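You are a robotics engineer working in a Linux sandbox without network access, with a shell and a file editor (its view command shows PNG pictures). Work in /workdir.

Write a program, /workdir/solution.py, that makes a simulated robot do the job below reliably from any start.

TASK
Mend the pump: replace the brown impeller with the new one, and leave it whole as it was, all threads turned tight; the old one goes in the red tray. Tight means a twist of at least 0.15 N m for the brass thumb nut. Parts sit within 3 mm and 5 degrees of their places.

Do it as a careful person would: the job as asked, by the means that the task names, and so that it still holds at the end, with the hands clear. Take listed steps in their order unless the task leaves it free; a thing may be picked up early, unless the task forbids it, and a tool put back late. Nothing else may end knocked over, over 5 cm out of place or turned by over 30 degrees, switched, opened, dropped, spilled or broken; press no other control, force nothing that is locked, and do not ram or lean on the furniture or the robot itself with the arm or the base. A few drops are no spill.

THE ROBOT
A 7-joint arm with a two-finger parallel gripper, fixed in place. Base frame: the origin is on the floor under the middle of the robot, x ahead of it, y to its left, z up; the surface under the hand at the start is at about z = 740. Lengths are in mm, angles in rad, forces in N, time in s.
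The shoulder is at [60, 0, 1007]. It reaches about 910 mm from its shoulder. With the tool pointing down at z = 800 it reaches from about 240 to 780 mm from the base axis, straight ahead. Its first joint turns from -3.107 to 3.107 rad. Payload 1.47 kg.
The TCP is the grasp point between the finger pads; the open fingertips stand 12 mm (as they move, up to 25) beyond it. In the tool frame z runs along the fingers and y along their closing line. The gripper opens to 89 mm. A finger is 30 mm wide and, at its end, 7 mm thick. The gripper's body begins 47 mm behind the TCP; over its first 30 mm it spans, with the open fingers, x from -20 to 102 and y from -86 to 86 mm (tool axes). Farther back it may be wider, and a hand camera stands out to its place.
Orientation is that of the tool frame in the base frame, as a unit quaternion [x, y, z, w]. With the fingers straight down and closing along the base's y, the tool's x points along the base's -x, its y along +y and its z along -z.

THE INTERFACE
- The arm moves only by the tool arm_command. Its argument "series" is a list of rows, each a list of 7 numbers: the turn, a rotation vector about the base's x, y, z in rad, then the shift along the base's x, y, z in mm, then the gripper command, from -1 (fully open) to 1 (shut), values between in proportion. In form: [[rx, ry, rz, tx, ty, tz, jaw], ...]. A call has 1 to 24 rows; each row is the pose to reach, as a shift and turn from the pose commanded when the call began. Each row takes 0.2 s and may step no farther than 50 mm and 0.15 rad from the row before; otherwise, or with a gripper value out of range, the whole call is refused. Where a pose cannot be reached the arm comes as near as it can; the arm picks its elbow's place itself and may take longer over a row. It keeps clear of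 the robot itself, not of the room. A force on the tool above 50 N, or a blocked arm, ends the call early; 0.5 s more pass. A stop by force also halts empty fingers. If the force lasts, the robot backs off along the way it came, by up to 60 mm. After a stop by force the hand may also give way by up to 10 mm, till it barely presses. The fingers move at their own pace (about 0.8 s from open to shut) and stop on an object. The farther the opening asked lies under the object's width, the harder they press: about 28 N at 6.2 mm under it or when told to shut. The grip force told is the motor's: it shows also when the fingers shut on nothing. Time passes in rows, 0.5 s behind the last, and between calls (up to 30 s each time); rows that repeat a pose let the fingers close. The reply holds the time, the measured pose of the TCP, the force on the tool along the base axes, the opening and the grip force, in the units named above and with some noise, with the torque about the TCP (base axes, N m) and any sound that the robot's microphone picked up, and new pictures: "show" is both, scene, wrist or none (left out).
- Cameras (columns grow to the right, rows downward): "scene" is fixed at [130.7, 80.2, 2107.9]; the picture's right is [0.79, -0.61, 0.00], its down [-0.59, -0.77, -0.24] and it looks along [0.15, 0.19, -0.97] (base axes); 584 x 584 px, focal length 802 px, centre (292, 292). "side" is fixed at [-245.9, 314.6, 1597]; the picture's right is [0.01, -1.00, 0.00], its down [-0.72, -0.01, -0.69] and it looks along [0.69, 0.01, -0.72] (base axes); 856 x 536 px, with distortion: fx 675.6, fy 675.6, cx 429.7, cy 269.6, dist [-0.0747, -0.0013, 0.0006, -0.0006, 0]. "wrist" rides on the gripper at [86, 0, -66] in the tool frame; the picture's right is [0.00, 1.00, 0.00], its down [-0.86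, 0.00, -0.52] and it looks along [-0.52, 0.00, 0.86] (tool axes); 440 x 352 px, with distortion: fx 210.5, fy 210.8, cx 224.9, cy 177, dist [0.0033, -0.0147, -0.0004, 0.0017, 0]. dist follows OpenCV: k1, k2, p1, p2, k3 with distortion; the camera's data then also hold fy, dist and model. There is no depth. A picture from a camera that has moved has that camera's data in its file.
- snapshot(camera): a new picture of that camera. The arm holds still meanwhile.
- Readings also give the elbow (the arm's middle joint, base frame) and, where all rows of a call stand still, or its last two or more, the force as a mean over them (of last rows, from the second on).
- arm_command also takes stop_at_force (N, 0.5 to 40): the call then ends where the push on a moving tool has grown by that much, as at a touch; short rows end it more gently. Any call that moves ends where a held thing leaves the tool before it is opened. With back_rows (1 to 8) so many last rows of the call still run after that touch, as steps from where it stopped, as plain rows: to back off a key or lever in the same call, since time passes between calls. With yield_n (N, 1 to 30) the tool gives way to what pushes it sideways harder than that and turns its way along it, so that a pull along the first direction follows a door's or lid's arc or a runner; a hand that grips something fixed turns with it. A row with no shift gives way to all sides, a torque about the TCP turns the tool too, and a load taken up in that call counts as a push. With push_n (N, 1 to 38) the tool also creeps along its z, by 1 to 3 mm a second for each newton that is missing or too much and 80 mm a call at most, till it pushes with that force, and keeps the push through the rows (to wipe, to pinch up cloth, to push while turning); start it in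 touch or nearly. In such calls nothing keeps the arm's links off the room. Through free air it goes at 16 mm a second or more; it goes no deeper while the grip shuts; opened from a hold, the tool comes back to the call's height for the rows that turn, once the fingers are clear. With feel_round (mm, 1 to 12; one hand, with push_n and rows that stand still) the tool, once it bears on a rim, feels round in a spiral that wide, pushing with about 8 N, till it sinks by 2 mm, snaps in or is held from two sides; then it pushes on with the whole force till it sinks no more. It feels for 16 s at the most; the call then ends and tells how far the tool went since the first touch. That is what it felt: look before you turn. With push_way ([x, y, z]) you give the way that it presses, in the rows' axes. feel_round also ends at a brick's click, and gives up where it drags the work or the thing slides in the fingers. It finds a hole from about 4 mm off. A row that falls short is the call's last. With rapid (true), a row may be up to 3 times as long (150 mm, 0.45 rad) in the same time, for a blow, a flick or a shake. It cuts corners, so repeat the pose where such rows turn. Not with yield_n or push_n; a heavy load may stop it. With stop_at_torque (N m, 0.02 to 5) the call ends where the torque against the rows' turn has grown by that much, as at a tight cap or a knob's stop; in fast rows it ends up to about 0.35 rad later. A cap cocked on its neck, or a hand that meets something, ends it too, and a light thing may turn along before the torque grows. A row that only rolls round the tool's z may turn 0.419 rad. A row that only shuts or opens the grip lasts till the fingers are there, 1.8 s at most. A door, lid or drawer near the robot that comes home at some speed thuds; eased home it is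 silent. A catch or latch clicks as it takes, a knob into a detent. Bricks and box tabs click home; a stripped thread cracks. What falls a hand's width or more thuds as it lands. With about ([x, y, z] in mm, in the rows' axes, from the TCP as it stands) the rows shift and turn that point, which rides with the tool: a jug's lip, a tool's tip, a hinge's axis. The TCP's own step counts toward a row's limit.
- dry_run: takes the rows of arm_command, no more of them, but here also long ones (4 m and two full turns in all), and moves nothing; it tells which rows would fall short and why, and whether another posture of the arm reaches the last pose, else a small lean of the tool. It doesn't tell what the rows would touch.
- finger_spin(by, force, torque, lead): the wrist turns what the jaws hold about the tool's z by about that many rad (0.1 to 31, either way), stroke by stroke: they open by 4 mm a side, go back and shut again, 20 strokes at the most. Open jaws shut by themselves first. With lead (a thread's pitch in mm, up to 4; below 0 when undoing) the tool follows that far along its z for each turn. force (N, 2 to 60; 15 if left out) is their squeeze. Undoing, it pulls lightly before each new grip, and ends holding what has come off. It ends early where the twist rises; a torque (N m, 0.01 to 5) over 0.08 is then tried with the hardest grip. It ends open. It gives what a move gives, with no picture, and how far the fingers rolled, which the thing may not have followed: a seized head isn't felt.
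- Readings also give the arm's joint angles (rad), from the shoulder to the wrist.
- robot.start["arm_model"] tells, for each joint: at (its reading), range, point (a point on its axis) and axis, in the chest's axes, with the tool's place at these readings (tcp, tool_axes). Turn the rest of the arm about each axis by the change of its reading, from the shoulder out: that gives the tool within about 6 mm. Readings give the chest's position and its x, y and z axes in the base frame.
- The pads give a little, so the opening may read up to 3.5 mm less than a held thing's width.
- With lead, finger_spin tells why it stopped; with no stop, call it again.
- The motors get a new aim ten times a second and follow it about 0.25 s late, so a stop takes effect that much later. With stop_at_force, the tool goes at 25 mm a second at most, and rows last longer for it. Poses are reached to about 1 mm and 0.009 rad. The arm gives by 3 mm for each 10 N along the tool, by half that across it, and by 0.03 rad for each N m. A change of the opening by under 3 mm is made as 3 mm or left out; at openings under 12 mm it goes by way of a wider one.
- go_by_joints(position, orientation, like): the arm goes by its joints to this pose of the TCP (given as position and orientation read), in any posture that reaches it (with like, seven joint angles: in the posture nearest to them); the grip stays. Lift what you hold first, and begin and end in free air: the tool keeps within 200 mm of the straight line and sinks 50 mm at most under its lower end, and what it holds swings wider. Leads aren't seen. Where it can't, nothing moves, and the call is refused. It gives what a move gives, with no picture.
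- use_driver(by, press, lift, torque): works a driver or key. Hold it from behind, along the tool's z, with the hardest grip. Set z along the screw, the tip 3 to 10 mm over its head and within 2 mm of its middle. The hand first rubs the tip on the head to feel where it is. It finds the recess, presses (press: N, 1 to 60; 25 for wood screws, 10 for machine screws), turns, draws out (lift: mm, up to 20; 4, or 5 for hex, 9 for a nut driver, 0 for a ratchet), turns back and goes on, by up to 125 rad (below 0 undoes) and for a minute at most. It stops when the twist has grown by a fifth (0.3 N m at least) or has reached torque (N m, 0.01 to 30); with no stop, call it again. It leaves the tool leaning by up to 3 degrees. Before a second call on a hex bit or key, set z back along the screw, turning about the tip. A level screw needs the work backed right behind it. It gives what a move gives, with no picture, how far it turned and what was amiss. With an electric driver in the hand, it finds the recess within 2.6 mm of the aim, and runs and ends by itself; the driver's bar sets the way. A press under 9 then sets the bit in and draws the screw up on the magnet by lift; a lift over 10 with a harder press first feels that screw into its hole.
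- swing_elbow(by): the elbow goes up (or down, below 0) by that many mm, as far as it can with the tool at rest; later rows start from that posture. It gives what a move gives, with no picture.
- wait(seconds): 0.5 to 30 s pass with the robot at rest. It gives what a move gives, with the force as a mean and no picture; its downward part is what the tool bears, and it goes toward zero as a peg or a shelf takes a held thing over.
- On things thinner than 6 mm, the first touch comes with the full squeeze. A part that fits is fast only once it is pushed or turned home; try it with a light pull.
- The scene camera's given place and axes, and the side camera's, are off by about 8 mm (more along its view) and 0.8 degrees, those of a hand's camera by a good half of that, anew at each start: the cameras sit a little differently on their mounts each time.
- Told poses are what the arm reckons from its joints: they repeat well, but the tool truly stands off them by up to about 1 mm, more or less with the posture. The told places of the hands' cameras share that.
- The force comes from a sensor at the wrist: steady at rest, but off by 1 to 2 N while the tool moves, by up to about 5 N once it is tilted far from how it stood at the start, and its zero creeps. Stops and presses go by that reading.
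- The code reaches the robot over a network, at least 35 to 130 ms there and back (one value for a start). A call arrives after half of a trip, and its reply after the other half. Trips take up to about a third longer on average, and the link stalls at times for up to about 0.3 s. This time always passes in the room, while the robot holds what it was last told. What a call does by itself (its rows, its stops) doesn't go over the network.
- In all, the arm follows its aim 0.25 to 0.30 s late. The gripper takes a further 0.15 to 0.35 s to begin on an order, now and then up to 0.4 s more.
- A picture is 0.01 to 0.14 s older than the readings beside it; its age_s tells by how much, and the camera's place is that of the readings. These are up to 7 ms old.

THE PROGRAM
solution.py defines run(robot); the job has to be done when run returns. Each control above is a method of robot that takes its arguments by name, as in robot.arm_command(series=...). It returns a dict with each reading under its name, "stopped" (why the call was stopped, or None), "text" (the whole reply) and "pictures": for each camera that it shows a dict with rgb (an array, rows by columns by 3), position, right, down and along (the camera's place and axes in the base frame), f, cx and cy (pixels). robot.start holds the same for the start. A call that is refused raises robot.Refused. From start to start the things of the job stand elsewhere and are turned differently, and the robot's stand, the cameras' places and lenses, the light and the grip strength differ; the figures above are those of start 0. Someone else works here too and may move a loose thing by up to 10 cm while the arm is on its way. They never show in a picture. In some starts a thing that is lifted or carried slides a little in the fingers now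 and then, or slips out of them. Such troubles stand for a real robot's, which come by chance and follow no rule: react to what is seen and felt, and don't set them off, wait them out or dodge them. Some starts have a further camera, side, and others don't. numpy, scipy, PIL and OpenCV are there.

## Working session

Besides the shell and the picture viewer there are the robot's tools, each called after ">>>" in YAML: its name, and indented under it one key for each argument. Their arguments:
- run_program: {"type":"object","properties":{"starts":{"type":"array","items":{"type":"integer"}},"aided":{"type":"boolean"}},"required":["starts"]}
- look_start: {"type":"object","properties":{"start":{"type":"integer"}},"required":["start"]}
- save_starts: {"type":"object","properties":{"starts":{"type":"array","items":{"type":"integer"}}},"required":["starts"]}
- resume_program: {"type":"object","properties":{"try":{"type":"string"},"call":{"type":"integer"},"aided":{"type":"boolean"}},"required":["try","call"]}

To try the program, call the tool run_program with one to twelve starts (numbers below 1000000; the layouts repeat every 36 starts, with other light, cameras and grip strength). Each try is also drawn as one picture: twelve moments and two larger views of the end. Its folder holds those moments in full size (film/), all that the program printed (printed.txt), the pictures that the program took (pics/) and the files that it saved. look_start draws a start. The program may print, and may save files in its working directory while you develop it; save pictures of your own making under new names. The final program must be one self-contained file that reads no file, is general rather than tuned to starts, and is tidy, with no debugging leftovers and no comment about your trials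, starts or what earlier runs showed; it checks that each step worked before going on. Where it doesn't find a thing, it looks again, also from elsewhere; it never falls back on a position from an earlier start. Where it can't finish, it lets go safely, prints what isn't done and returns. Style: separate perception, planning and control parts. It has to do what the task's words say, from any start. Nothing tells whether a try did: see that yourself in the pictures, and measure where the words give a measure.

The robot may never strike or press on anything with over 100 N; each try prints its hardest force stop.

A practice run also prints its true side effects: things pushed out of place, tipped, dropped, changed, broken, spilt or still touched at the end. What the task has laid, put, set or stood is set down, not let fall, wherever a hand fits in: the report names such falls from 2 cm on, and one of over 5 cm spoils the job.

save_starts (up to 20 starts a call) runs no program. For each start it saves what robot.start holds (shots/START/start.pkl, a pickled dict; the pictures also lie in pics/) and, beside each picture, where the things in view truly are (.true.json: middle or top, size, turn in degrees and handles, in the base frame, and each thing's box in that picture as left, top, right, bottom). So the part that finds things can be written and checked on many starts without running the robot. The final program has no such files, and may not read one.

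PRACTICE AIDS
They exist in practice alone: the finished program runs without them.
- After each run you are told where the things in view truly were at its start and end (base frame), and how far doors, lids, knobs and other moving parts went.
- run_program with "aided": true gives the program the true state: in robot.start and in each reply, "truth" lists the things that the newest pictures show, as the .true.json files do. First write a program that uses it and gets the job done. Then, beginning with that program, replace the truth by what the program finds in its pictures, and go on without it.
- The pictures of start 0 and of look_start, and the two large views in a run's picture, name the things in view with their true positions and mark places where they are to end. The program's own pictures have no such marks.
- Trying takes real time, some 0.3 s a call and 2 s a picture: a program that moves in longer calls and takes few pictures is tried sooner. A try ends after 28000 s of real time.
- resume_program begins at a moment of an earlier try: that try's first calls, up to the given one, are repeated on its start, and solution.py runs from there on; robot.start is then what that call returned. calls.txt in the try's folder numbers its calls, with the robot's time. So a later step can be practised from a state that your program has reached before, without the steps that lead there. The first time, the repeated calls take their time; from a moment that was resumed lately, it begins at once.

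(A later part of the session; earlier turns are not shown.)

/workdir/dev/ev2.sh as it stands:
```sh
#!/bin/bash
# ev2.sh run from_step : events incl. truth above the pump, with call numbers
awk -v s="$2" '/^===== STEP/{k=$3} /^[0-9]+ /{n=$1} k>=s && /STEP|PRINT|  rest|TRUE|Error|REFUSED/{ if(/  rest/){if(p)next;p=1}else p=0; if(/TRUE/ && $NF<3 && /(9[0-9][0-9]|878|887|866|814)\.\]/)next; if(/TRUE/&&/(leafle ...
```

```bash
cd /workdir; cat > dev/f.sh <<'E'
#!/bin/bash
# f.sh run step_name width
dev/ev2.sh $1 2 | grep "STEP [0-9]* $2 " | sed 's/ yaw=[^ ]*//g; s/TRUE nut/T/g; s/TRUE new impeller/TI/g; s/TRUE black strainer/TS/g; s/PRINT //g; s/rest //g; s/ E=[^ ]*//g; s/the hand met something on its way./HAND/g; s/the part slipped out of the fingers./SLIP/g; s/| T[IS]* \[[0-9 ]* 9[0-9][0-9]\] [^|]*//g; s/\([0-9][0-9][0-9]\)\.[0-9]/\1/g' | cut -c1-${3:-900}
E
chmod +x dev/f.sh; echo 9; dev/f.sh 034_start9 U2 1300; dev/f.sh 034_start9 US 500; echo 17; dev/f.sh 034_start17 U2 900; echo 20; dev/f.sh 034_start20 p1 500; echo 11; dev/f.sh 034_start11 US 500; grep -n "force on the tool rose\|above 50\|50 N" runs/034_start11/trace.txt | cut -c1-220; grep "PRINT put" runs/034_start{9,17}/trace.txt
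```

```text
9
STEP 11 U2  | T [248 529 769] -114 180 |449: t0 [247 526 757] tilt=16.7 S=0.6 |455: MET |471: t0 [248 526 758] tilt=16.4 S=0.6 |477: MET |493: t0 [253 531 760 ] tilt=19.0 S=0.6 |498: HAND |514: t0 [254 531 759] tilt=19.7 S=0.5 |520: HAND | T [255 525 769] -113 180 |536: t0 [259 527 760] tilt=18.2 S=0.6 |542: MET |558: t0 [259 527 760] tilt=18.9 S=0.6 |558:rake |562: HAND |577: t0 [258 530 757 ] tilt=1.0 S=0.7 |583: MET |599: t0 [259 531 758] tilt=1.2 S=0.7 |599:rake |603: HAND | T [261 534 769] -114 180 |628: NW |652: the thumb nut is not to be seen. |678: NW |702: the thumb nut is not to be seen. |732: t0 [261 534 757] tilt=1.0 S=0.7 |732:rake |736: HAND |761: NW |785: the thumb nut is not to be seen. |811: NW |811:Not done: U2
STEP 5 US  | TS [404 447 774] -64.0 156 |202: t180 [400 443 760] tilt=23.2 S=0.8 | TS [560 201 766] -155 90 |236: t90 [561 202 740] tilt=3.3 S=0.7 |248: HAND |249: SLIP | TS [557 265 756] 159 0 |266: t0 [556 266 738] tilt=1.0 S=0.8
17
STEP 11 U2  | T [333 515 769] 148 180 |786: t0 [334 511 759] tilt=18.6 S=0.6 |786:rake |806: t0 [334 511 759 ] tilt=18.5 S=0.6 |806:rake |826: t0 [334 511 759] tilt=18.2 S=0.6 |826:rake |860: t0 [335 512 758] tilt=17.9 S=0.7 |860:rake |880: t0 [335 511 757] tilt=18.5 S=0.6 |880:rake |900: t0 [335 511 758] tilt=18.3 S=0.6 |900:rake |920: t0 [335 511 758] tilt=18.3 S=0.7 |920:rake |927: the thumb nut does not stand up. |942: t0 [335 511 758] tilt=18.1 S=0.7 |942:rake |962: t0 [335 512 759] tilt=18.3 S=0.6 |962:rake |982: t0 [335 512 759 ] tilt=18.8 S=0.6 |982:rake |1002: t0 [334 512 759] tilt=18.5 S=0.6 |1002:rake |1022: t0 [335 512 758] tilt=18.5 S=0.7 |1022:rake |1042: t0 [335 513 761] tilt=17.6 S=0.6 |1042:rake |1062: t0 [335 511 759] tilt=18.3 S=0.6 |1062:rake |1069: the thumb nut does not stand up.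 |1084: t0 [335 512 758] tilt=18.3 S=0.6 |1084:rake |1104: t0 [335 512 760] tilt=18.1 S=
20
STEP 8 p1  | T [703 186 747] -168 0 | T [690 216 751] -167 90 |473: t90 [692 216 740] tilt=18.3 S=0.7 |480: SLIP | T [684 241 747] -150 0 |498: t0 [683 240 739] tilt=0.9 S=0.9 | T [707 173 747] -94.0 0 |522: SLIP |542: t0 [708 175 739] tilt=0.1 S=0.9 |567: SLIP | T [829 522 752] -111 90 |591: the thumb nut is not to be seen. |615: the thumb nut is not to be seen. |639: the thumb nut is not to be seen. |663: the thumb nut is not to be seen. |687: the thumb nut is not to be seen. |711: the thumb n
11
STEP 5 US  | TS [209 414 766] -98.0 168 |128: t180 [206 411 751 ] tilt=11.3 S=0.8 |134: the fingers closed to 55.3 mm, not on the part. |152: t180 [207 412 750] tilt=11.0 S=0.7 | TS [516 234 756] -169 180 |185: t180 [516 234 740] tilt=0.4 S=0.9 | TS [523 230 766] -25.0 90 |219: t90 [522 230 740 ] tilt=1.9 S=0.7 | TS [533 257 756] -22.0 0 |252: t0 [533 258 738] tilt=0.9 S=0.8
1042:711 grasp.grip.open t=1875.7 n=1 p=[154.4,657.5,781.3] r=161.4 tl=15.1 F=[0.1,-0.1,0.6] Tz=0.01 g=0.0/21.0 q=1.40,0.19,-1.10  STOP stopped in row 1: the force on the tool passed its limit at 50 N (the readings are f
1044:712 recover.settle t=1879.1 n=13 p=[103.2,659.5,977.1] r=161.4 tl=15.1 F=[0.1,-0.3,0.6] Tz=0.01 g=0.0/20.4 q=1.52,0.22,-1.18   stops so far: 1, the hardest at 50 N
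1045:713 recover.settle.straighten t=1882.0 n=0 p=[103.4,660.0,976.6] r=45.2 tl=0.0 F=[0.0,0.1,0.7] Tz=0.0 g=0.0/20.6 q=1.48,0.04,0.73   stops so far: 1, the hardest at 50 N
1046:714 stand_up.examine.open t=1883.6 n=1 p=[103.5,659.9,976.3] r=45.2 tl=0.1 F=[-0.4,0.1,0.3] Tz=0.0 g=70.0/0.0 q=1.48,0.04,0.73   m[-0.3, 0.05, 0.29] | stops so far: 1, the hardest at 50 N
1047:715 looks.travel.move t=1887.0 n=14 p=[173.0,648.4,935.6] r=150.2 tl=0.2 F=[-0.1,0.2,0.0] Tz=0.0 g=70.0/0.0 q=1.19,0.35,-1.11   stops so far: 1, the hardest at 50 N
1050:717 looks.travel.move t=1889.5 n=9 p=[143.7,546.8,935.8] r=81.5 tl=0.3 F=[-0.4,0.0,0.7] Tz=0.01 g=70.0/0.1 q=1.26,0.18,0.04   stops so far: 1, the hardest at 50 N
1052:719 looks.travel.move t=1892.0 n=9 p=[145.7,652.6,935.9] r=12.6 tl=0.3 F=[-0.3,-0.4,0.5] Tz=0.0 g=70.0/0.0 q=1.43,0.01,1.22   stops so far: 1, the hardest at 50 N
1064:721 overhead.travel.move t=1900.8 n=5 p=[134.2,624.5,936.5] r=45.4 tl=0.1 F=[-0.2,-0.2,0.3] Tz=0.0 g=70.0/0.1 q=1.40,0.07,0.68   stops so far: 1, the hardest at 50 N
1067:723 looks.travel.move t=1903.5 n=10 p=[176.2,666.8,936.7] r=120.4 tl=0.1 F=[-0.4,-0.2,0.1] Tz=-0.01 g=70.0/0.0 q=1.26,0.28,-0.61   stops so far: 1, the hardest at 50 N
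1068:724 looks.travel.move t=1908.4 n=18 p=[176.2,667.2,830.1] r=120.2 tl=0.3 F=[0.1,0.0,0.4] Tz=0.0 g=70.0/0.0 q=1.24,0.28,-0.59 {'stop_at_force': 12}  stops so far: 1, the hardest at 50 N
1070:726 looks.travel.move t=1912.2 n=15 p=[175.6,667.3,940.3] r=40.1 tl=0.0 F=[0.1,-0.3,0.4] Tz=0.0 g=70.0/0.1 q=1.36,0.08,0.72   stops so far: 1, the hardest at 50 N
1074:728 stand_up.open t=1916.2 n=1 p=[176.0,667.4,940.8] r=40.0 tl=0.0 F=[-0.1,-0.2,0.4] Tz=0.01 g=36.0/0.0 q=1.36,0.08,0.72   m[-0.14, -0.07, 0.38] | stops so far: 1, the hardest at 50 N
1075:729 stand_up.travel.move t=1919.2 n=12 p=[169.5,675.1,935.9] r=134.1 tl=0.1 F=[-0.2,0.1,0.5] Tz=0.0 g=36.0/0.1 q=1.25,0.34,-0.83   stops so far: 1, the hardest at 50 N
1076:730 stand_up.travel.move t=1925.1 n=22 p=[169.7,674.3,804.8] r=133.8 tl=0.2 F=[-0.7,0.0,0.2] Tz=0.02 g=36.0/0.0 q=1.24,0.29,-0.81 {'stop_at_force': 12}  stops so far: 1, the hardest at 50 N
1077:731 lift.grasp.move t=1926.3 n=3 p=[169.7,674.7,788.8] r=133.8 tl=0.1 F=[-0.6,-0.3,0.6] Tz=0.0 g=36.0/0.1 q=1.24,0.29,-0.81 {'stop_at_force': 8}  stops so far: 1, the hardest at 50 N
1078:732 stand_up.lift.grasp t=1927.9 n=5 p=[169.8,674.5,774.2] r=133.8 tl=0.1 F=[-0.2,-0.2,0.4] Tz=0.01 g=36.0/0.1 q=1.24,0.28,-0.80 {'stop_at_force': 5}  stops so far: 1, the hardest at 50 N
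1079:733 grasp.grip.open t=1929.3 n=1 p=[169.6,674.6,774.9] r=133.8 tl=0.2 F=[0.1,-0.3,0.4] Tz=0.0 g=22.4/28.3 q=1.24,0.28,-0.80   m[0.21, -0.44, 0.34] | stops so far: 1, the hardest at 50 N
1081:734 stand_up.lift t=1930.5 n=3 p=[169.5,674.2,789.5] r=133.8 tl=0.1 F=[-0.4,0.0,-0.3] Tz=0.0 g=22.4/27.1 q=1.24,0.29,-0.80 {'stop_at_force': 10}  stops so far: 1, the hardest at 50 N
1083:735 overhead.travel.move t=1936.1 n=22 p=[411.3,313.5,940.1] r=105.0 tl=0.3 F=[-0.5,0.1,0.6] Tz=0.01 g=22.4/27.6 q=0.61,0.12,-1.10   stops so far: 1, the hardest at 50 N
1088:737 set_down.travel.move t=1937.1 n=1 p=[411.3,312.1,940.9] r=105.0 tl=0.5 F=[-0.1,0.1,0.1] Tz=0.0 g=22.4/27.8 q=0.61,0.12,-1.11   stops so far: 1, the hardest at 50 N
1089:738 set_down.travel.move t=1943.5 n=24 p=[410.7,313.2,797.1] r=105.0 tl=0.5 F=[0.0,-0.2,0.2] Tz=0.0 g=22.4/28.0 q=0.65,0.07,-1.09 {'stop_at_force': 12}  stops so far: 1, the hardest at 50 N
1090:739 set_down.travel.move t=1944.3 n=1 p=[411.6,313.3,791.3] r=105.0 tl=0.5 F=[0.2,0.2,0.1] Tz=0.01 g=22.4/28.0 q=0.65,0.07,-1.09 {'stop_at_force': 12}  stops so far: 1, the hardest at 50 N
1091:740 set_down.touch.rise t=1948.5 n=22 p=[411.7,313.3,768.9] r=105.0 tl=0.5 F=[-0.2,-0.2,0.7] Tz=0.01 g=22.4/27.9 q=0.65,0.07,-1.08 {'stop_at_force': 2.5} STOP stopped in row 18: the force on the tool changed by as m
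1092:741 park.set_down.rise t=1949.3 n=1 p=[411.5,313.3,769.8] r=105.0 tl=0.5 F=[-0.4,-0.1,0.0] Tz=0.0 g=22.4/27.4 q=0.65,0.07,-1.08   stops so far: 1, the hardest at 50 N
1093:742 park.set_down.open t=1950.5 n=1 p=[411.5,313.3,769.8] r=105.0 tl=0.5 F=[-0.3,-0.1,0.3] Tz=0.01 g=35.7/0.0 q=0.65,0.07,-1.08   m[-0.41, -0.12, 0.21] | stops so far: 1, the hardest at 50 N
1094:743 park.set_down.rise t=1951.7 n=3 p=[411.5,312.7,796.7] r=105.0 tl=0.6 F=[0.0,0.0,0.0] Tz=0.01 g=35.7/0.1 q=0.65,0.08,-1.09   stops so far: 1, the hardest at 50 N
1095:744 park.set_down.settle t=1954.5 n=11 p=[411.5,311.7,976.4] r=105.0 tl=0.6 F=[-0.4,0.1,-0.1] Tz=0.01 g=35.7/0.0 q=0.62,0.10,-1.11   stops so far: 1, the hardest at 50 N
1096:745 set_down.settle.straighten t=1956.5 n=0 p=[411.5,312.4,976.0] r=45.5 tl=0.1 F=[-0.2,0.1,0.6] Tz=0.0 g=35.7/0.0 q=0.61,0.12,-0.07   stops so far: 1, the hardest at 50 N
1097:746 stand_up.examine.open t=1957.9 n=1 p=[411.5,312.5,976.0] r=45.5 tl=0.1 F=[-0.2,0.1,0.4] Tz=0.01 g=69.6/0.0 q=0.61,0.12,-0.07   m[-0.21, 0.15, 0.48] | stops so far: 1, the hardest at 50 N
1098:747 looks.travel.move t=1960.1 n=8 p=[419.5,289.2,935.7] r=109.5 tl=0.3 F=[0.1,-0.2,0.4] Tz=0.01 g=69.6/0.0 q=0.57,0.11,-1.24   stops so far: 1, the hardest at 50 N
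1101:749 looks.travel.move t=1962.6 n=9 p=[330.3,231.6,936.0] r=40.3 tl=0.2 F=[-0.4,0.2,0.7] Tz=0.0 g=69.6/0.0 q=0.60,0.10,-0.03   stops so far: 1, the hardest at 50 N
1104:751 looks.travel.move t=1965.1 n=9 p=[400.8,311.4,936.2] r=-28.1 tl=0.3 F=[-0.4,0.1,-0.1] Tz=0.01 g=69.6/0.1 q=0.50,0.25,1.24   stops so far: 1, the hardest at 50 N
1113:753 overhead.travel.move t=1972.5 n=10 p=[372.8,261.9,936.0] r=45.5 tl=0.3 F=[-0.6,0.5,0.3] Tz=0.01 g=69.6/0.1 q=0.52,0.17,-0.13   stops so far: 1, the hardest at 50 N
1117:755 looks.travel.move t=1974.3 n=5 p=[414.9,305.0,936.2] r=81.0 tl=0.2 F=[-0.3,0.2,0.3] Tz=0.01 g=69.6/0.0 q=0.54,0.17,-0.70   stops so far: 1, the hardest at 50 N
1118:756 looks.travel.move t=1980.6 n=24 p=[414.8,304.9,795.6] r=80.8 tl=0.1 F=[-0.2,0.0,0.0] Tz=0.01 g=69.6/0.1 q=0.55,0.17,-0.64 {'stop_at_force': 12}  stops so far: 1, the hardest at 50 N
1119:757 looks.travel.move t=1981.4 n=1 p=[415.2,305.0,789.7] r=80.8 tl=0.1 F=[0.1,-0.2,0.6] Tz=0.01 g=69.6/0.1 q=0.55,0.16,-0.64 {'stop_at_force': 12}  stops so far: 1, the hardest at 50 N
1122:759 looks.travel.move t=1986.5 n=22 p=[415.1,304.4,936.4] r=0.5 tl=0.0 F=[-0.3,0.1,-0.1] Tz=0.01 g=69.6/0.1 q=0.52,0.19,0.70   stops so far: 1, the hardest at 50 N
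1123:760 looks.travel.move t=1992.8 n=24 p=[414.6,304.9,795.2] r=0.6 tl=0.0 F=[-0.3,0.2,0.1] Tz=0.01 g=69.6/0.1 q=0.60,0.11,0.73 {'stop_at_force': 12}  stops so far: 1, the hardest at 50 N
1124:761 looks.travel.move t=1993.6 n=1 p=[414.7,304.8,789.7] r=0.6 tl=0.0 F=[-0.1,0.0,0.2] Tz=0.0 g=69.6/0.1 q=0.60,0.11,0.74 {'stop_at_force': 12}  stops so far: 1, the hardest at 50 N
1129:763 recover.open t=1997.1 n=1 p=[414.6,304.9,789.7] r=0.6 tl=0.1 F=[-0.1,0.0,0.1] Tz=0.0 g=77.7/0.2 q=0.60,0.11,0.74   m[-0.13, -0.05, 0.15] | stops so far: 1, the hardest at 50 N
1130:764 recover.settle t=1999.9 n=11 p=[415.2,304.9,976.7] r=0.6 tl=0.2 F=[0.4,0.3,0.1] Tz=0.0 g=77.7/0.0 q=0.58,0.13,0.70   stops so far: 1, the hardest at 50 N
1131:765 recover.settle.straighten t=2001.6 n=0 p=[415.0,305.0,976.4] r=45.6 tl=0.1 F=[-0.3,-0.3,0.1] Tz=0.01 g=77.7/0.0 q=0.57,0.13,-0.09   stops so far: 1, the hardest at 50 N
1132:766 stand_up.examine.open t=2002.8 n=1 p=[414.9,305.0,975.9] r=45.6 tl=0.1 F=[-0.3,-0.3,0.0] Tz=0.01 g=69.6/0.0 q=0.57,0.13,-0.09   m[-0.32, -0.25, 0.06] | stops so far: 1, the hardest at 50 N
1133:767 looks.travel.move t=2005.0 n=8 p=[419.8,290.3,936.0] r=109.7 tl=0.3 F=[-0.1,-0.1,0.1] Tz=0.01 g=69.6/0.1 q=0.55,0.13,-1.24   stops so far: 1, the hardest at 50 N
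1135:769 looks.travel.move t=2007.5 n=9 p=[331.6,232.8,936.5] r=40.9 tl=0.3 F=[-0.6,-0.2,0.2] Tz=0.01 g=69.6/0.0 q=0.48,0.21,-0.08   stops so far: 1, the hardest at 50 N
1137:771 looks.travel.move t=2010.0 n=9 p=[402.2,312.1,936.8] r=-28.4 tl=0.3 F=[-0.5,0.2,-0.1] Tz=0.01 g=69.6/0.0 q=0.37,0.37,1.24   stops so far: 1, the hardest at 50 N
1141:773 looks.travel.move t=2018.1 n=12 p=[-55.7,560.5,996.0] r=23.0 tl=0.2 F=[-0.4,0.0,0.3] Tz=0.01 g=69.6/0.1 q=1.12,0.84,1.59   stops so far: 1, the hardest at 50 N
1143:775 looks.travel.move t=2019.4 n=3 p=[61.3,538.2,996.7] r=0.1 tl=0.1 F=[-0.3,0.0,0.5] Tz=0.01 g=69.6/0.0 q=0.91,0.76,1.70   stops so far: 1, the hardest at 50 N
1145:777 looks.travel.move t=2021.8 n=8 p=[188.4,545.2,996.3] r=57.6 tl=0.3 F=[-0.2,0.2,0.0] Tz=0.01 g=69.6/0.1 q=0.68,0.81,0.52   stops so far: 1, the hardest at 50 N
1147:779 looks.travel.move t=2025.1 n=9 p=[319.4,459.1,996.1] r=126.5 tl=0.2 F=[-0.2,0.4,0.4] Tz=0.01 g=69.6/0.0 q=0.19,0.99,-0.97   stops so far: 1, the hardest at 50 N
1149:781 looks.travel.move t=2026.8 n=5 p=[423.7,461.4,995.8] r=160.9 tl=0.2 F=[-0.4,0.1,0.3] Tz=0.01 g=69.6/0.1 q=0.21,0.96,-1.63   stops so far: 1, the hardest at 50 N
1151:783 looks.travel.move t=2028.9 n=7 p=[487.1,392.1,996.2] r=109.0 tl=0.1 F=[-0.2,0.3,0.3] Tz=0.01 g=69.6/0.1 q=0.14,0.78,-0.95   stops so far: 1, the hardest at 50 N
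1153:785 looks.travel.move t=2030.2 n=3 p=[568.4,307.8,996.3] r=91.9 tl=0.2 F=[-0.1,0.1,0.5] Tz=0.0 g=69.6/0.0 q=0.03,0.70,-0.87   stops so far: 1, the hardest at 50 N
1170:787 overhead.travel.move t=2053.5 n=6 p=[423.5,275.7,936.1] r=45.0 tl=0.2 F=[-0.3,-0.2,0.1] Tz=0.0 g=69.6/0.1 q=-0.05,0.69,-0.15   stops so far: 1, the hardest at 50 N
1175:789 looks.travel.move t=2055.2 n=5 p=[465.8,318.7,936.4] r=78.1 tl=0.2 F=[-0.2,0.0,0.2] Tz=0.0 g=69.6/0.0 q=0.00,0.72,-0.57   stops so far: 1, the hardest at 50 N
1176:790 looks.travel.move t=2061.5 n=24 p=[465.8,318.8,797.0] r=78.0 tl=0.2 F=[0.0,0.1,0.1] Tz=0.0 g=69.6/0.1 q=0.07,0.62,-0.41 {'stop_at_force': 12}  stops so far: 1, the hardest at 50 N
1177:791 looks.travel.move t=2062.3 n=1 p=[465.8,318.4,790.2] r=77.9 tl=0.2 F=[-0.1,0.0,-0.1] Tz=0.01 g=69.6/0.1 q=0.08,0.62,-0.40 {'stop_at_force': 12}  stops so far: 1, the hardest at 50 N
1179:793 looks.travel.move t=2066.2 n=16 p=[465.4,318.7,936.6] r=-1.9 tl=0.2 F=[-0.3,-0.1,0.3] Tz=0.02 g=69.6/0.1 q=0.14,0.56,0.79   stops so far: 1, the hardest at 50 N
1180:794 looks.travel.move t=2072.4 n=24 p=[465.3,318.7,796.4] r=-1.8 tl=0.2 F=[-0.3,-0.3,0.1] Tz=0.01 g=69.6/0.0 q=0.18,0.50,0.92 {'stop_at_force': 12}  stops so far: 1, the hardest at 50 N
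1181:795 looks.travel.move t=2073.2 n=1 p=[465.5,318.4,790.2] r=-1.8 tl=0.2 F=[-0.1,0.2,0.2] Tz=0.01 g=69.6/0.1 q=0.19,0.49,0.92 {'stop_at_force': 12}  stops so far: 1, the hardest at 50 N
1186:797 overhead.travel.move t=2078.5 n=11 p=[423.1,273.8,935.8] r=45.5 tl=0.3 F=[-0.3,-0.4,0.1] Tz=0.01 g=69.6/0.2 q=0.04,0.60,-0.16   stops so far: 1, the hardest at 50 N
1192:799 pick_up.take_aim.open t=2080.1 n=1 p=[423.3,274.0,935.9] r=45.4 tl=0.3 F=[0.0,0.1,0.1] Tz=0.0 g=35.7/0.1 q=0.04,0.60,-0.16   m[0.05, 0.07, 0.02] | stops so far: 1, the hardest at 50 N
1193:800 take_aim.travel.move t=2081.1 n=2 p=[465.9,317.2,935.7] r=45.4 tl=0.2 F=[-0.8,-0.3,0.1] Tz=0.01 g=35.7/0.2 q=0.09,0.61,-0.03   stops so far: 1, the hardest at 50 N
1194:801 take_aim.travel.move t=2087.3 n=23 p=[465.3,317.6,799.3] r=45.5 tl=0.2 F=[-0.1,-0.3,0.2] Tz=0.01 g=35.7/0.0 q=0.14,0.55,0.11 {'stop_at_force': 12}  stops so far: 1, the hardest at 50 N
1197:803 lift.grasp.move t=2088.6 n=3 p=[465.4,317.5,783.6] r=45.4 tl=0.1 F=[0.1,0.1,0.4] Tz=0.01 g=35.7/0.0 q=0.15,0.53,0.13 {'stop_at_force': 8}  stops so far: 1, the hardest at 50 N
1198:804 pick_up.lift.grasp t=2090.2 n=5 p=[465.9,317.3,769.2] r=45.4 tl=0.2 F=[0.1,0.1,0.4] Tz=0.01 g=35.7/0.1 q=0.17,0.51,0.14 {'stop_at_force': 5}  stops so far: 1, the hardest at 50 N
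1199:805 grasp.grip.open t=2091.6 n=1 p=[465.9,317.3,769.1] r=45.4 tl=0.2 F=[0.1,0.1,0.1] Tz=0.01 g=22.0/28.2 q=0.17,0.51,0.14   m[0.07, 0.16, 0.22] | stops so far: 1, the hardest at 50 N
1201:806 free.pick_up.lift t=2092.8 n=3 p=[465.3,317.6,784.6] r=45.4 tl=0.2 F=[0.1,0.5,0.0] Tz=0.01 g=22.0/27.8 q=0.15,0.53,0.13 {'stop_at_force': 10}  stops so far: 1, the hardest at 50 N
1203:807 travel.move t=2098.2 n=24 p=[434.9,475.2,940.0] r=-85.7 tl=0.2 F=[0.1,0.3,-0.1] Tz=0.0 g=22.0/28.3 q=0.63,0.36,2.51   stops so far: 1, the hardest at 50 N
1204:808 travel.move t=2104.4 n=24 p=[434.1,474.4,800.1] r=-85.5 tl=0.2 F=[0.0,0.1,0.1] Tz=0.02 g=22.0/27.9 q=0.65,0.30,2.54 {'stop_at_force': 12}  stops so far: 1, the hardest at 50 N
1205:809 travel.move t=2105.5 n=2 p=[434.2,474.5,788.8] r=-85.5 tl=0.2 F=[0.0,-0.2,0.0] Tz=0.01 g=22.0/27.4 q=0.66,0.30,2.55 {'stop_at_force': 12}  stops so far: 1, the hardest at 50 N
1206:810 open t=2106.7 n=1 p=[434.2,474.4,788.8] r=-85.5 tl=0.1 F=[0.0,-0.4,0.2] Tz=0.01 g=35.7/0.0 q=0.66,0.30,2.55   m[-0.06, -0.33, 0.09] | stops so far: 1, the hardest at 50 N
1207:811 settle t=2109.5 n=11 p=[434.2,474.9,976.1] r=-85.5 tl=0.1 F=[0.1,0.0,0.1] Tz=0.01 g=35.7/0.0 q=0.64,0.36,2.50   stops so far: 1, the hardest at 50 N
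1208:812 settle.straighten t=2113.0 n=0 p=[434.5,474.0,976.1] r=45.7 tl=0.0 F=[0.0,-0.2,0.2] Tz=0.01 g=35.7/0.1 q=0.87,0.04,0.12   stops so far: 1, the hardest at 50 N
1210:813 stand_up.examine.open t=2114.4 n=1 p=[434.6,474.7,976.6] r=45.6 tl=0.0 F=[0.1,0.2,0.4] Tz=0.01 g=69.6/0.1 q=0.87,0.04,0.12   m[0.12, 0.06, 0.42] | stops so far: 1, the hardest at 50 N
1211:814 looks.travel.move t=2117.2 n=10 p=[441.7,461.8,935.8] r=120.7 tl=0.2 F=[-0.4,-0.3,-0.1] Tz=0.01 g=69.6/0.0 q=0.69,0.24,-1.15   stops so far: 1, the hardest at 50 N
1214:816 looks.travel.move t=2119.7 n=9 p=[365.7,387.9,936.0] r=51.7 tl=0.1 F=[-0.1,-0.2,0.3] Tz=0.02 g=69.6/0.0 q=0.76,0.14,0.01   stops so far: 1, the hardest at 50 N
1216:818 looks.travel.move t=2122.2 n=9 p=[420.2,479.5,935.9] r=-17.2 tl=0.3 F=[0.2,0.2,-0.2] Tz=0.02 g=69.6/0.1 q=0.95,-0.02,1.22   stops so far: 1, the hardest at 50 N
1226:820 overhead.travel.move t=2130.8 n=8 p=[391.7,434.0,936.6] r=45.6 tl=0.3 F=[0.4,0.0,0.0] Tz=0.01 g=69.6/0.1 q=0.80,0.14,0.15   stops so far: 1, the hardest at 50 N
1231:822 looks.travel.move t=2132.9 n=6 p=[433.8,477.4,936.2] r=92.1 tl=0.2 F=[0.0,-0.4,0.2] Tz=0.02 g=69.6/0.1 q=0.72,0.24,-0.63   stops so far: 1, the hardest at 50 N
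1232:823 looks.travel.move t=2139.1 n=23 p=[433.7,477.3,799.9] r=91.9 tl=0.2 F=[0.2,-0.2,0.4] Tz=0.02 g=69.6/0.1 q=0.72,0.22,-0.59 {'stop_at_force': 12}  stops so far: 1, the hardest at 50 N
1234:825 looks.travel.move t=2144.2 n=22 p=[434.1,477.3,936.5] r=11.9 tl=0.3 F=[0.1,-0.2,0.4] Tz=0.02 g=69.6/0.0 q=0.90,0.01,0.70   stops so far: 1, the hardest at 50 N
1235:826 looks.travel.move t=2150.3 n=23 p=[434.2,477.1,800.0] r=11.9 tl=0.3 F=[0.5,-0.2,0.6] Tz=0.02 g=69.6/0.0 q=0.89,0.01,0.70 {'stop_at_force': 12}  stops so far: 1, the hardest at 50 N
1240:828 stand_up.rake.open t=2154.0 n=1 p=[434.0,476.9,799.8] r=11.9 tl=0.3 F=[0.2,-0.4,0.4] Tz=0.02 g=0.0/17.1 q=0.89,0.01,0.70   m[0.21, -0.37, 0.43] | stops so far: 1, the hardest at 50 N
1241:829 rake.travel.move t=2158.2 n=18 p=[434.7,477.0,936.4] r=-91.6 tl=0.1 F=[-0.3,-0.1,0.2] Tz=0.02 g=0.0/17.4 q=1.09,-0.24,2.43   stops so far: 1, the hardest at 50 N
1242:830 rake.travel.move t=2164.1 n=22 p=[434.1,476.7,804.7] r=-91.5 tl=0.2 F=[0.0,-0.4,0.4] Tz=0.02 g=0.0/17.4 q=1.10,-0.25,2.38 {'stop_at_force': 12}  stops so far: 1, the hardest at 50 N
1243:831 stand_up.rake t=2168.6 n=22 p=[434.7,477.0,788.9] r=-91.5 tl=0.1 F=[-0.2,-0.4,0.5] Tz=0.02 g=0.0/17.8 q=1.10,-0.24,2.38 {'stop_at_force': 3} STOP stopped in row 20: the force on the tool changed by as much as wa
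1244:832 stand_up.rake t=2172.8 n=18 p=[403.1,475.5,788.5] r=-91.5 tl=0.5 F=[2.4,0.1,5.1] Tz=0.03 g=0.0/21.7 q=1.16,-0.24,2.42 {'push_n': 5}  stops so far: 1, the hardest at 50 N
1245:833 stand_up.rake.settle t=2175.8 n=12 p=[398.5,472.9,972.4] r=-91.5 tl=0.1 F=[0.0,-0.1,0.3] Tz=0.02 g=0.0/16.6 q=1.17,-0.27,2.48   stops so far: 1, the hardest at 50 N
1246:834 rake.settle.straighten t=2179.2 n=0 p=[401.6,475.2,975.7] r=45.5 tl=0.1 F=[-0.1,-0.5,0.4] Tz=0.02 g=0.0/16.7 q=0.93,0.03,0.16   stops so far: 1, the hardest at 50 N
1247:835 stand_up.examine.open t=2180.8 n=1 p=[401.6,475.2,975.6] r=45.5 tl=0.1 F=[0.0,-0.5,0.5] Tz=0.02 g=70.0/0.0 q=0.93,0.02,0.16   m[-0.07, -0.52, 0.44] | stops so far: 1, the hardest at 50 N
1248:836 looks.travel.move t=2183.7 n=10 p=[441.8,464.0,936.1] r=120.7 tl=0.1 F=[-0.5,0.3,0.0] Tz=0.01 g=70.0/0.0 q=0.72,0.21,-1.16   stops so far: 1, the hardest at 50 N
1251:838 looks.travel.move t=2186.3 n=9 p=[366.3,390.3,936.1] r=51.7 tl=0.2 F=[0.3,-0.6,-0.1] Tz=0.02 g=70.0/0.1 q=0.80,0.11,0.02   stops so far: 1, the hardest at 50 N
1254:840 looks.travel.move t=2188.9 n=9 p=[420.3,481.3,936.2] r=-17.1 tl=0.4 F=[-0.2,-0.5,-0.2] Tz=0.02 g=70.0/0.1 q=0.98,-0.07,1.21   stops so far: 1, the hardest at 50 N
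1262:842 overhead.travel.move t=2197.8 n=8 p=[358.2,430.7,936.3] r=45.3 tl=0.2 F=[0.1,-0.2,-0.2] Tz=0.02 g=70.0/0.1 q=0.87,0.10,0.19   stops so far: 1, the hardest at 50 N
1267:844 looks.travel.move t=2199.9 n=7 p=[400.3,473.6,936.7] r=94.6 tl=0.3 F=[-0.1,-0.3,0.0] Tz=0.01 g=70.0/0.1 q=0.79,0.20,-0.64   stops so far: 1, the hardest at 50 N
1268:845 looks.travel.move t=2206.1 n=23 p=[399.9,473.9,798.5] r=94.4 tl=0.2 F=[0.4,-0.5,0.2] Tz=0.02 g=70.0/0.1 q=0.82,0.15,-0.62 {'stop_at_force': 12}  stops so far: 1, the hardest at 50 N
1270:847 looks.travel.move t=2210.0 n=16 p=[399.9,473.8,936.6] r=14.3 tl=0.2 F=[-0.2,-0.5,0.0] Tz=0.02 g=70.0/0.1 q=0.94,0.01,0.70   stops so far: 1, the hardest at 50 N
1271:848 looks.travel.move t=2216.2 n=23 p=[400.3,473.6,798.4] r=14.4 tl=0.2 F=[-0.1,-0.2,0.4] Tz=0.02 g=70.0/0.0 q=0.96,-0.02,0.68 {'stop_at_force': 12}  stops so far: 1, the hardest at 50 N
1276:850 finish.recover.open t=2219.2 n=1 p=[400.4,473.7,798.6] r=14.4 tl=0.2 F=[-0.2,-0.2,0.6] Tz=0.02 g=78.0/0.0 q=0.96,-0.02,0.68   m[-0.16, -0.21, 0.53] | stops so far: 1, the hardest at 50 N
1277:851 finish.recover.settle t=2221.8 n=10 p=[399.7,473.5,976.4] r=14.4 tl=0.1 F=[-0.3,-0.3,-0.1] Tz=0.01 g=78.0/0.0 q=0.95,-0.01,0.69   stops so far: 1, the hardest at 50 N
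1278:852 recover.settle.straighten t=2223.2 n=0 p=[399.9,473.6,976.6] r=45.3 tl=0.1 F=[-0.6,-0.5,0.3] Tz=0.02 g=78.0/0.0 q=0.94,0.02,0.16   stops so far: 1, the hardest at 50 N
runs/034_start9/trace.txt:PRINT put 7 0 768
runs/034_start9/trace.txt:PRINT put 8 0 803
runs/034_start9/trace.txt:PRINT put 4 0 878
runs/034_start17/trace.txt:PRINT put 0 2 778
runs/034_start17/trace.txt:PRINT put 2 0 768
runs/034_start17/trace.txt:PRINT put 4 2 778
```

```bash
cd /workdir; ls; ls runs | tail -30; wc -l src/*.py; cat dev/build.sh
```

```text
dev
pics
runs
shots
solution.py
src
src_018
src_023
src_026
src_028
src_030
start0
tools_list.py
031_start23
031_start29
031_start34
031_start35
031_start4
031_start9
032_start14
032_start17
032_start2
032_start23
032_start30
032_start35
032_start5
032_start9
033_start12
033_start17
033_start23
033_start3
033_start30
033_start35
033_start5
033_start9
034_start11
034_start17
034_start20
034_start3
034_start30
034_start34
034_start5
034_start9
  649 src/a_perception.py
  266 src/b_planning.py
  888 src/c_control.py
 1803 total
#!/bin/bash
# build.sh final | build.sh dev [stop_step] [resume_dir resume_step] ; EXTRA=file appends an experiment
cd /workdir
cat src/a_perception.py src/b_planning.py src/c_control.py > dev/sol.py
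if [ "$1" = final ]; then cp dev/sol.py solution.py; else
 R=None; [ -n "$3" ] && R="('$3',$4)"
 { cat dev/sol.py; [ -n "$EXTRA" ] && cat $EXTRA; echo; echo "_RESUME=$R; _STOP=${2:-99}"; cat dev/harness.py; } > solution.py
 [ -n "$3" ] && grep "== STEP $4 " runs/$3/trace.txt
fi
python3 -c "import ast;ast.parse(open('/workdir/solution.py').read())" && wc -l dev/sol.py
```

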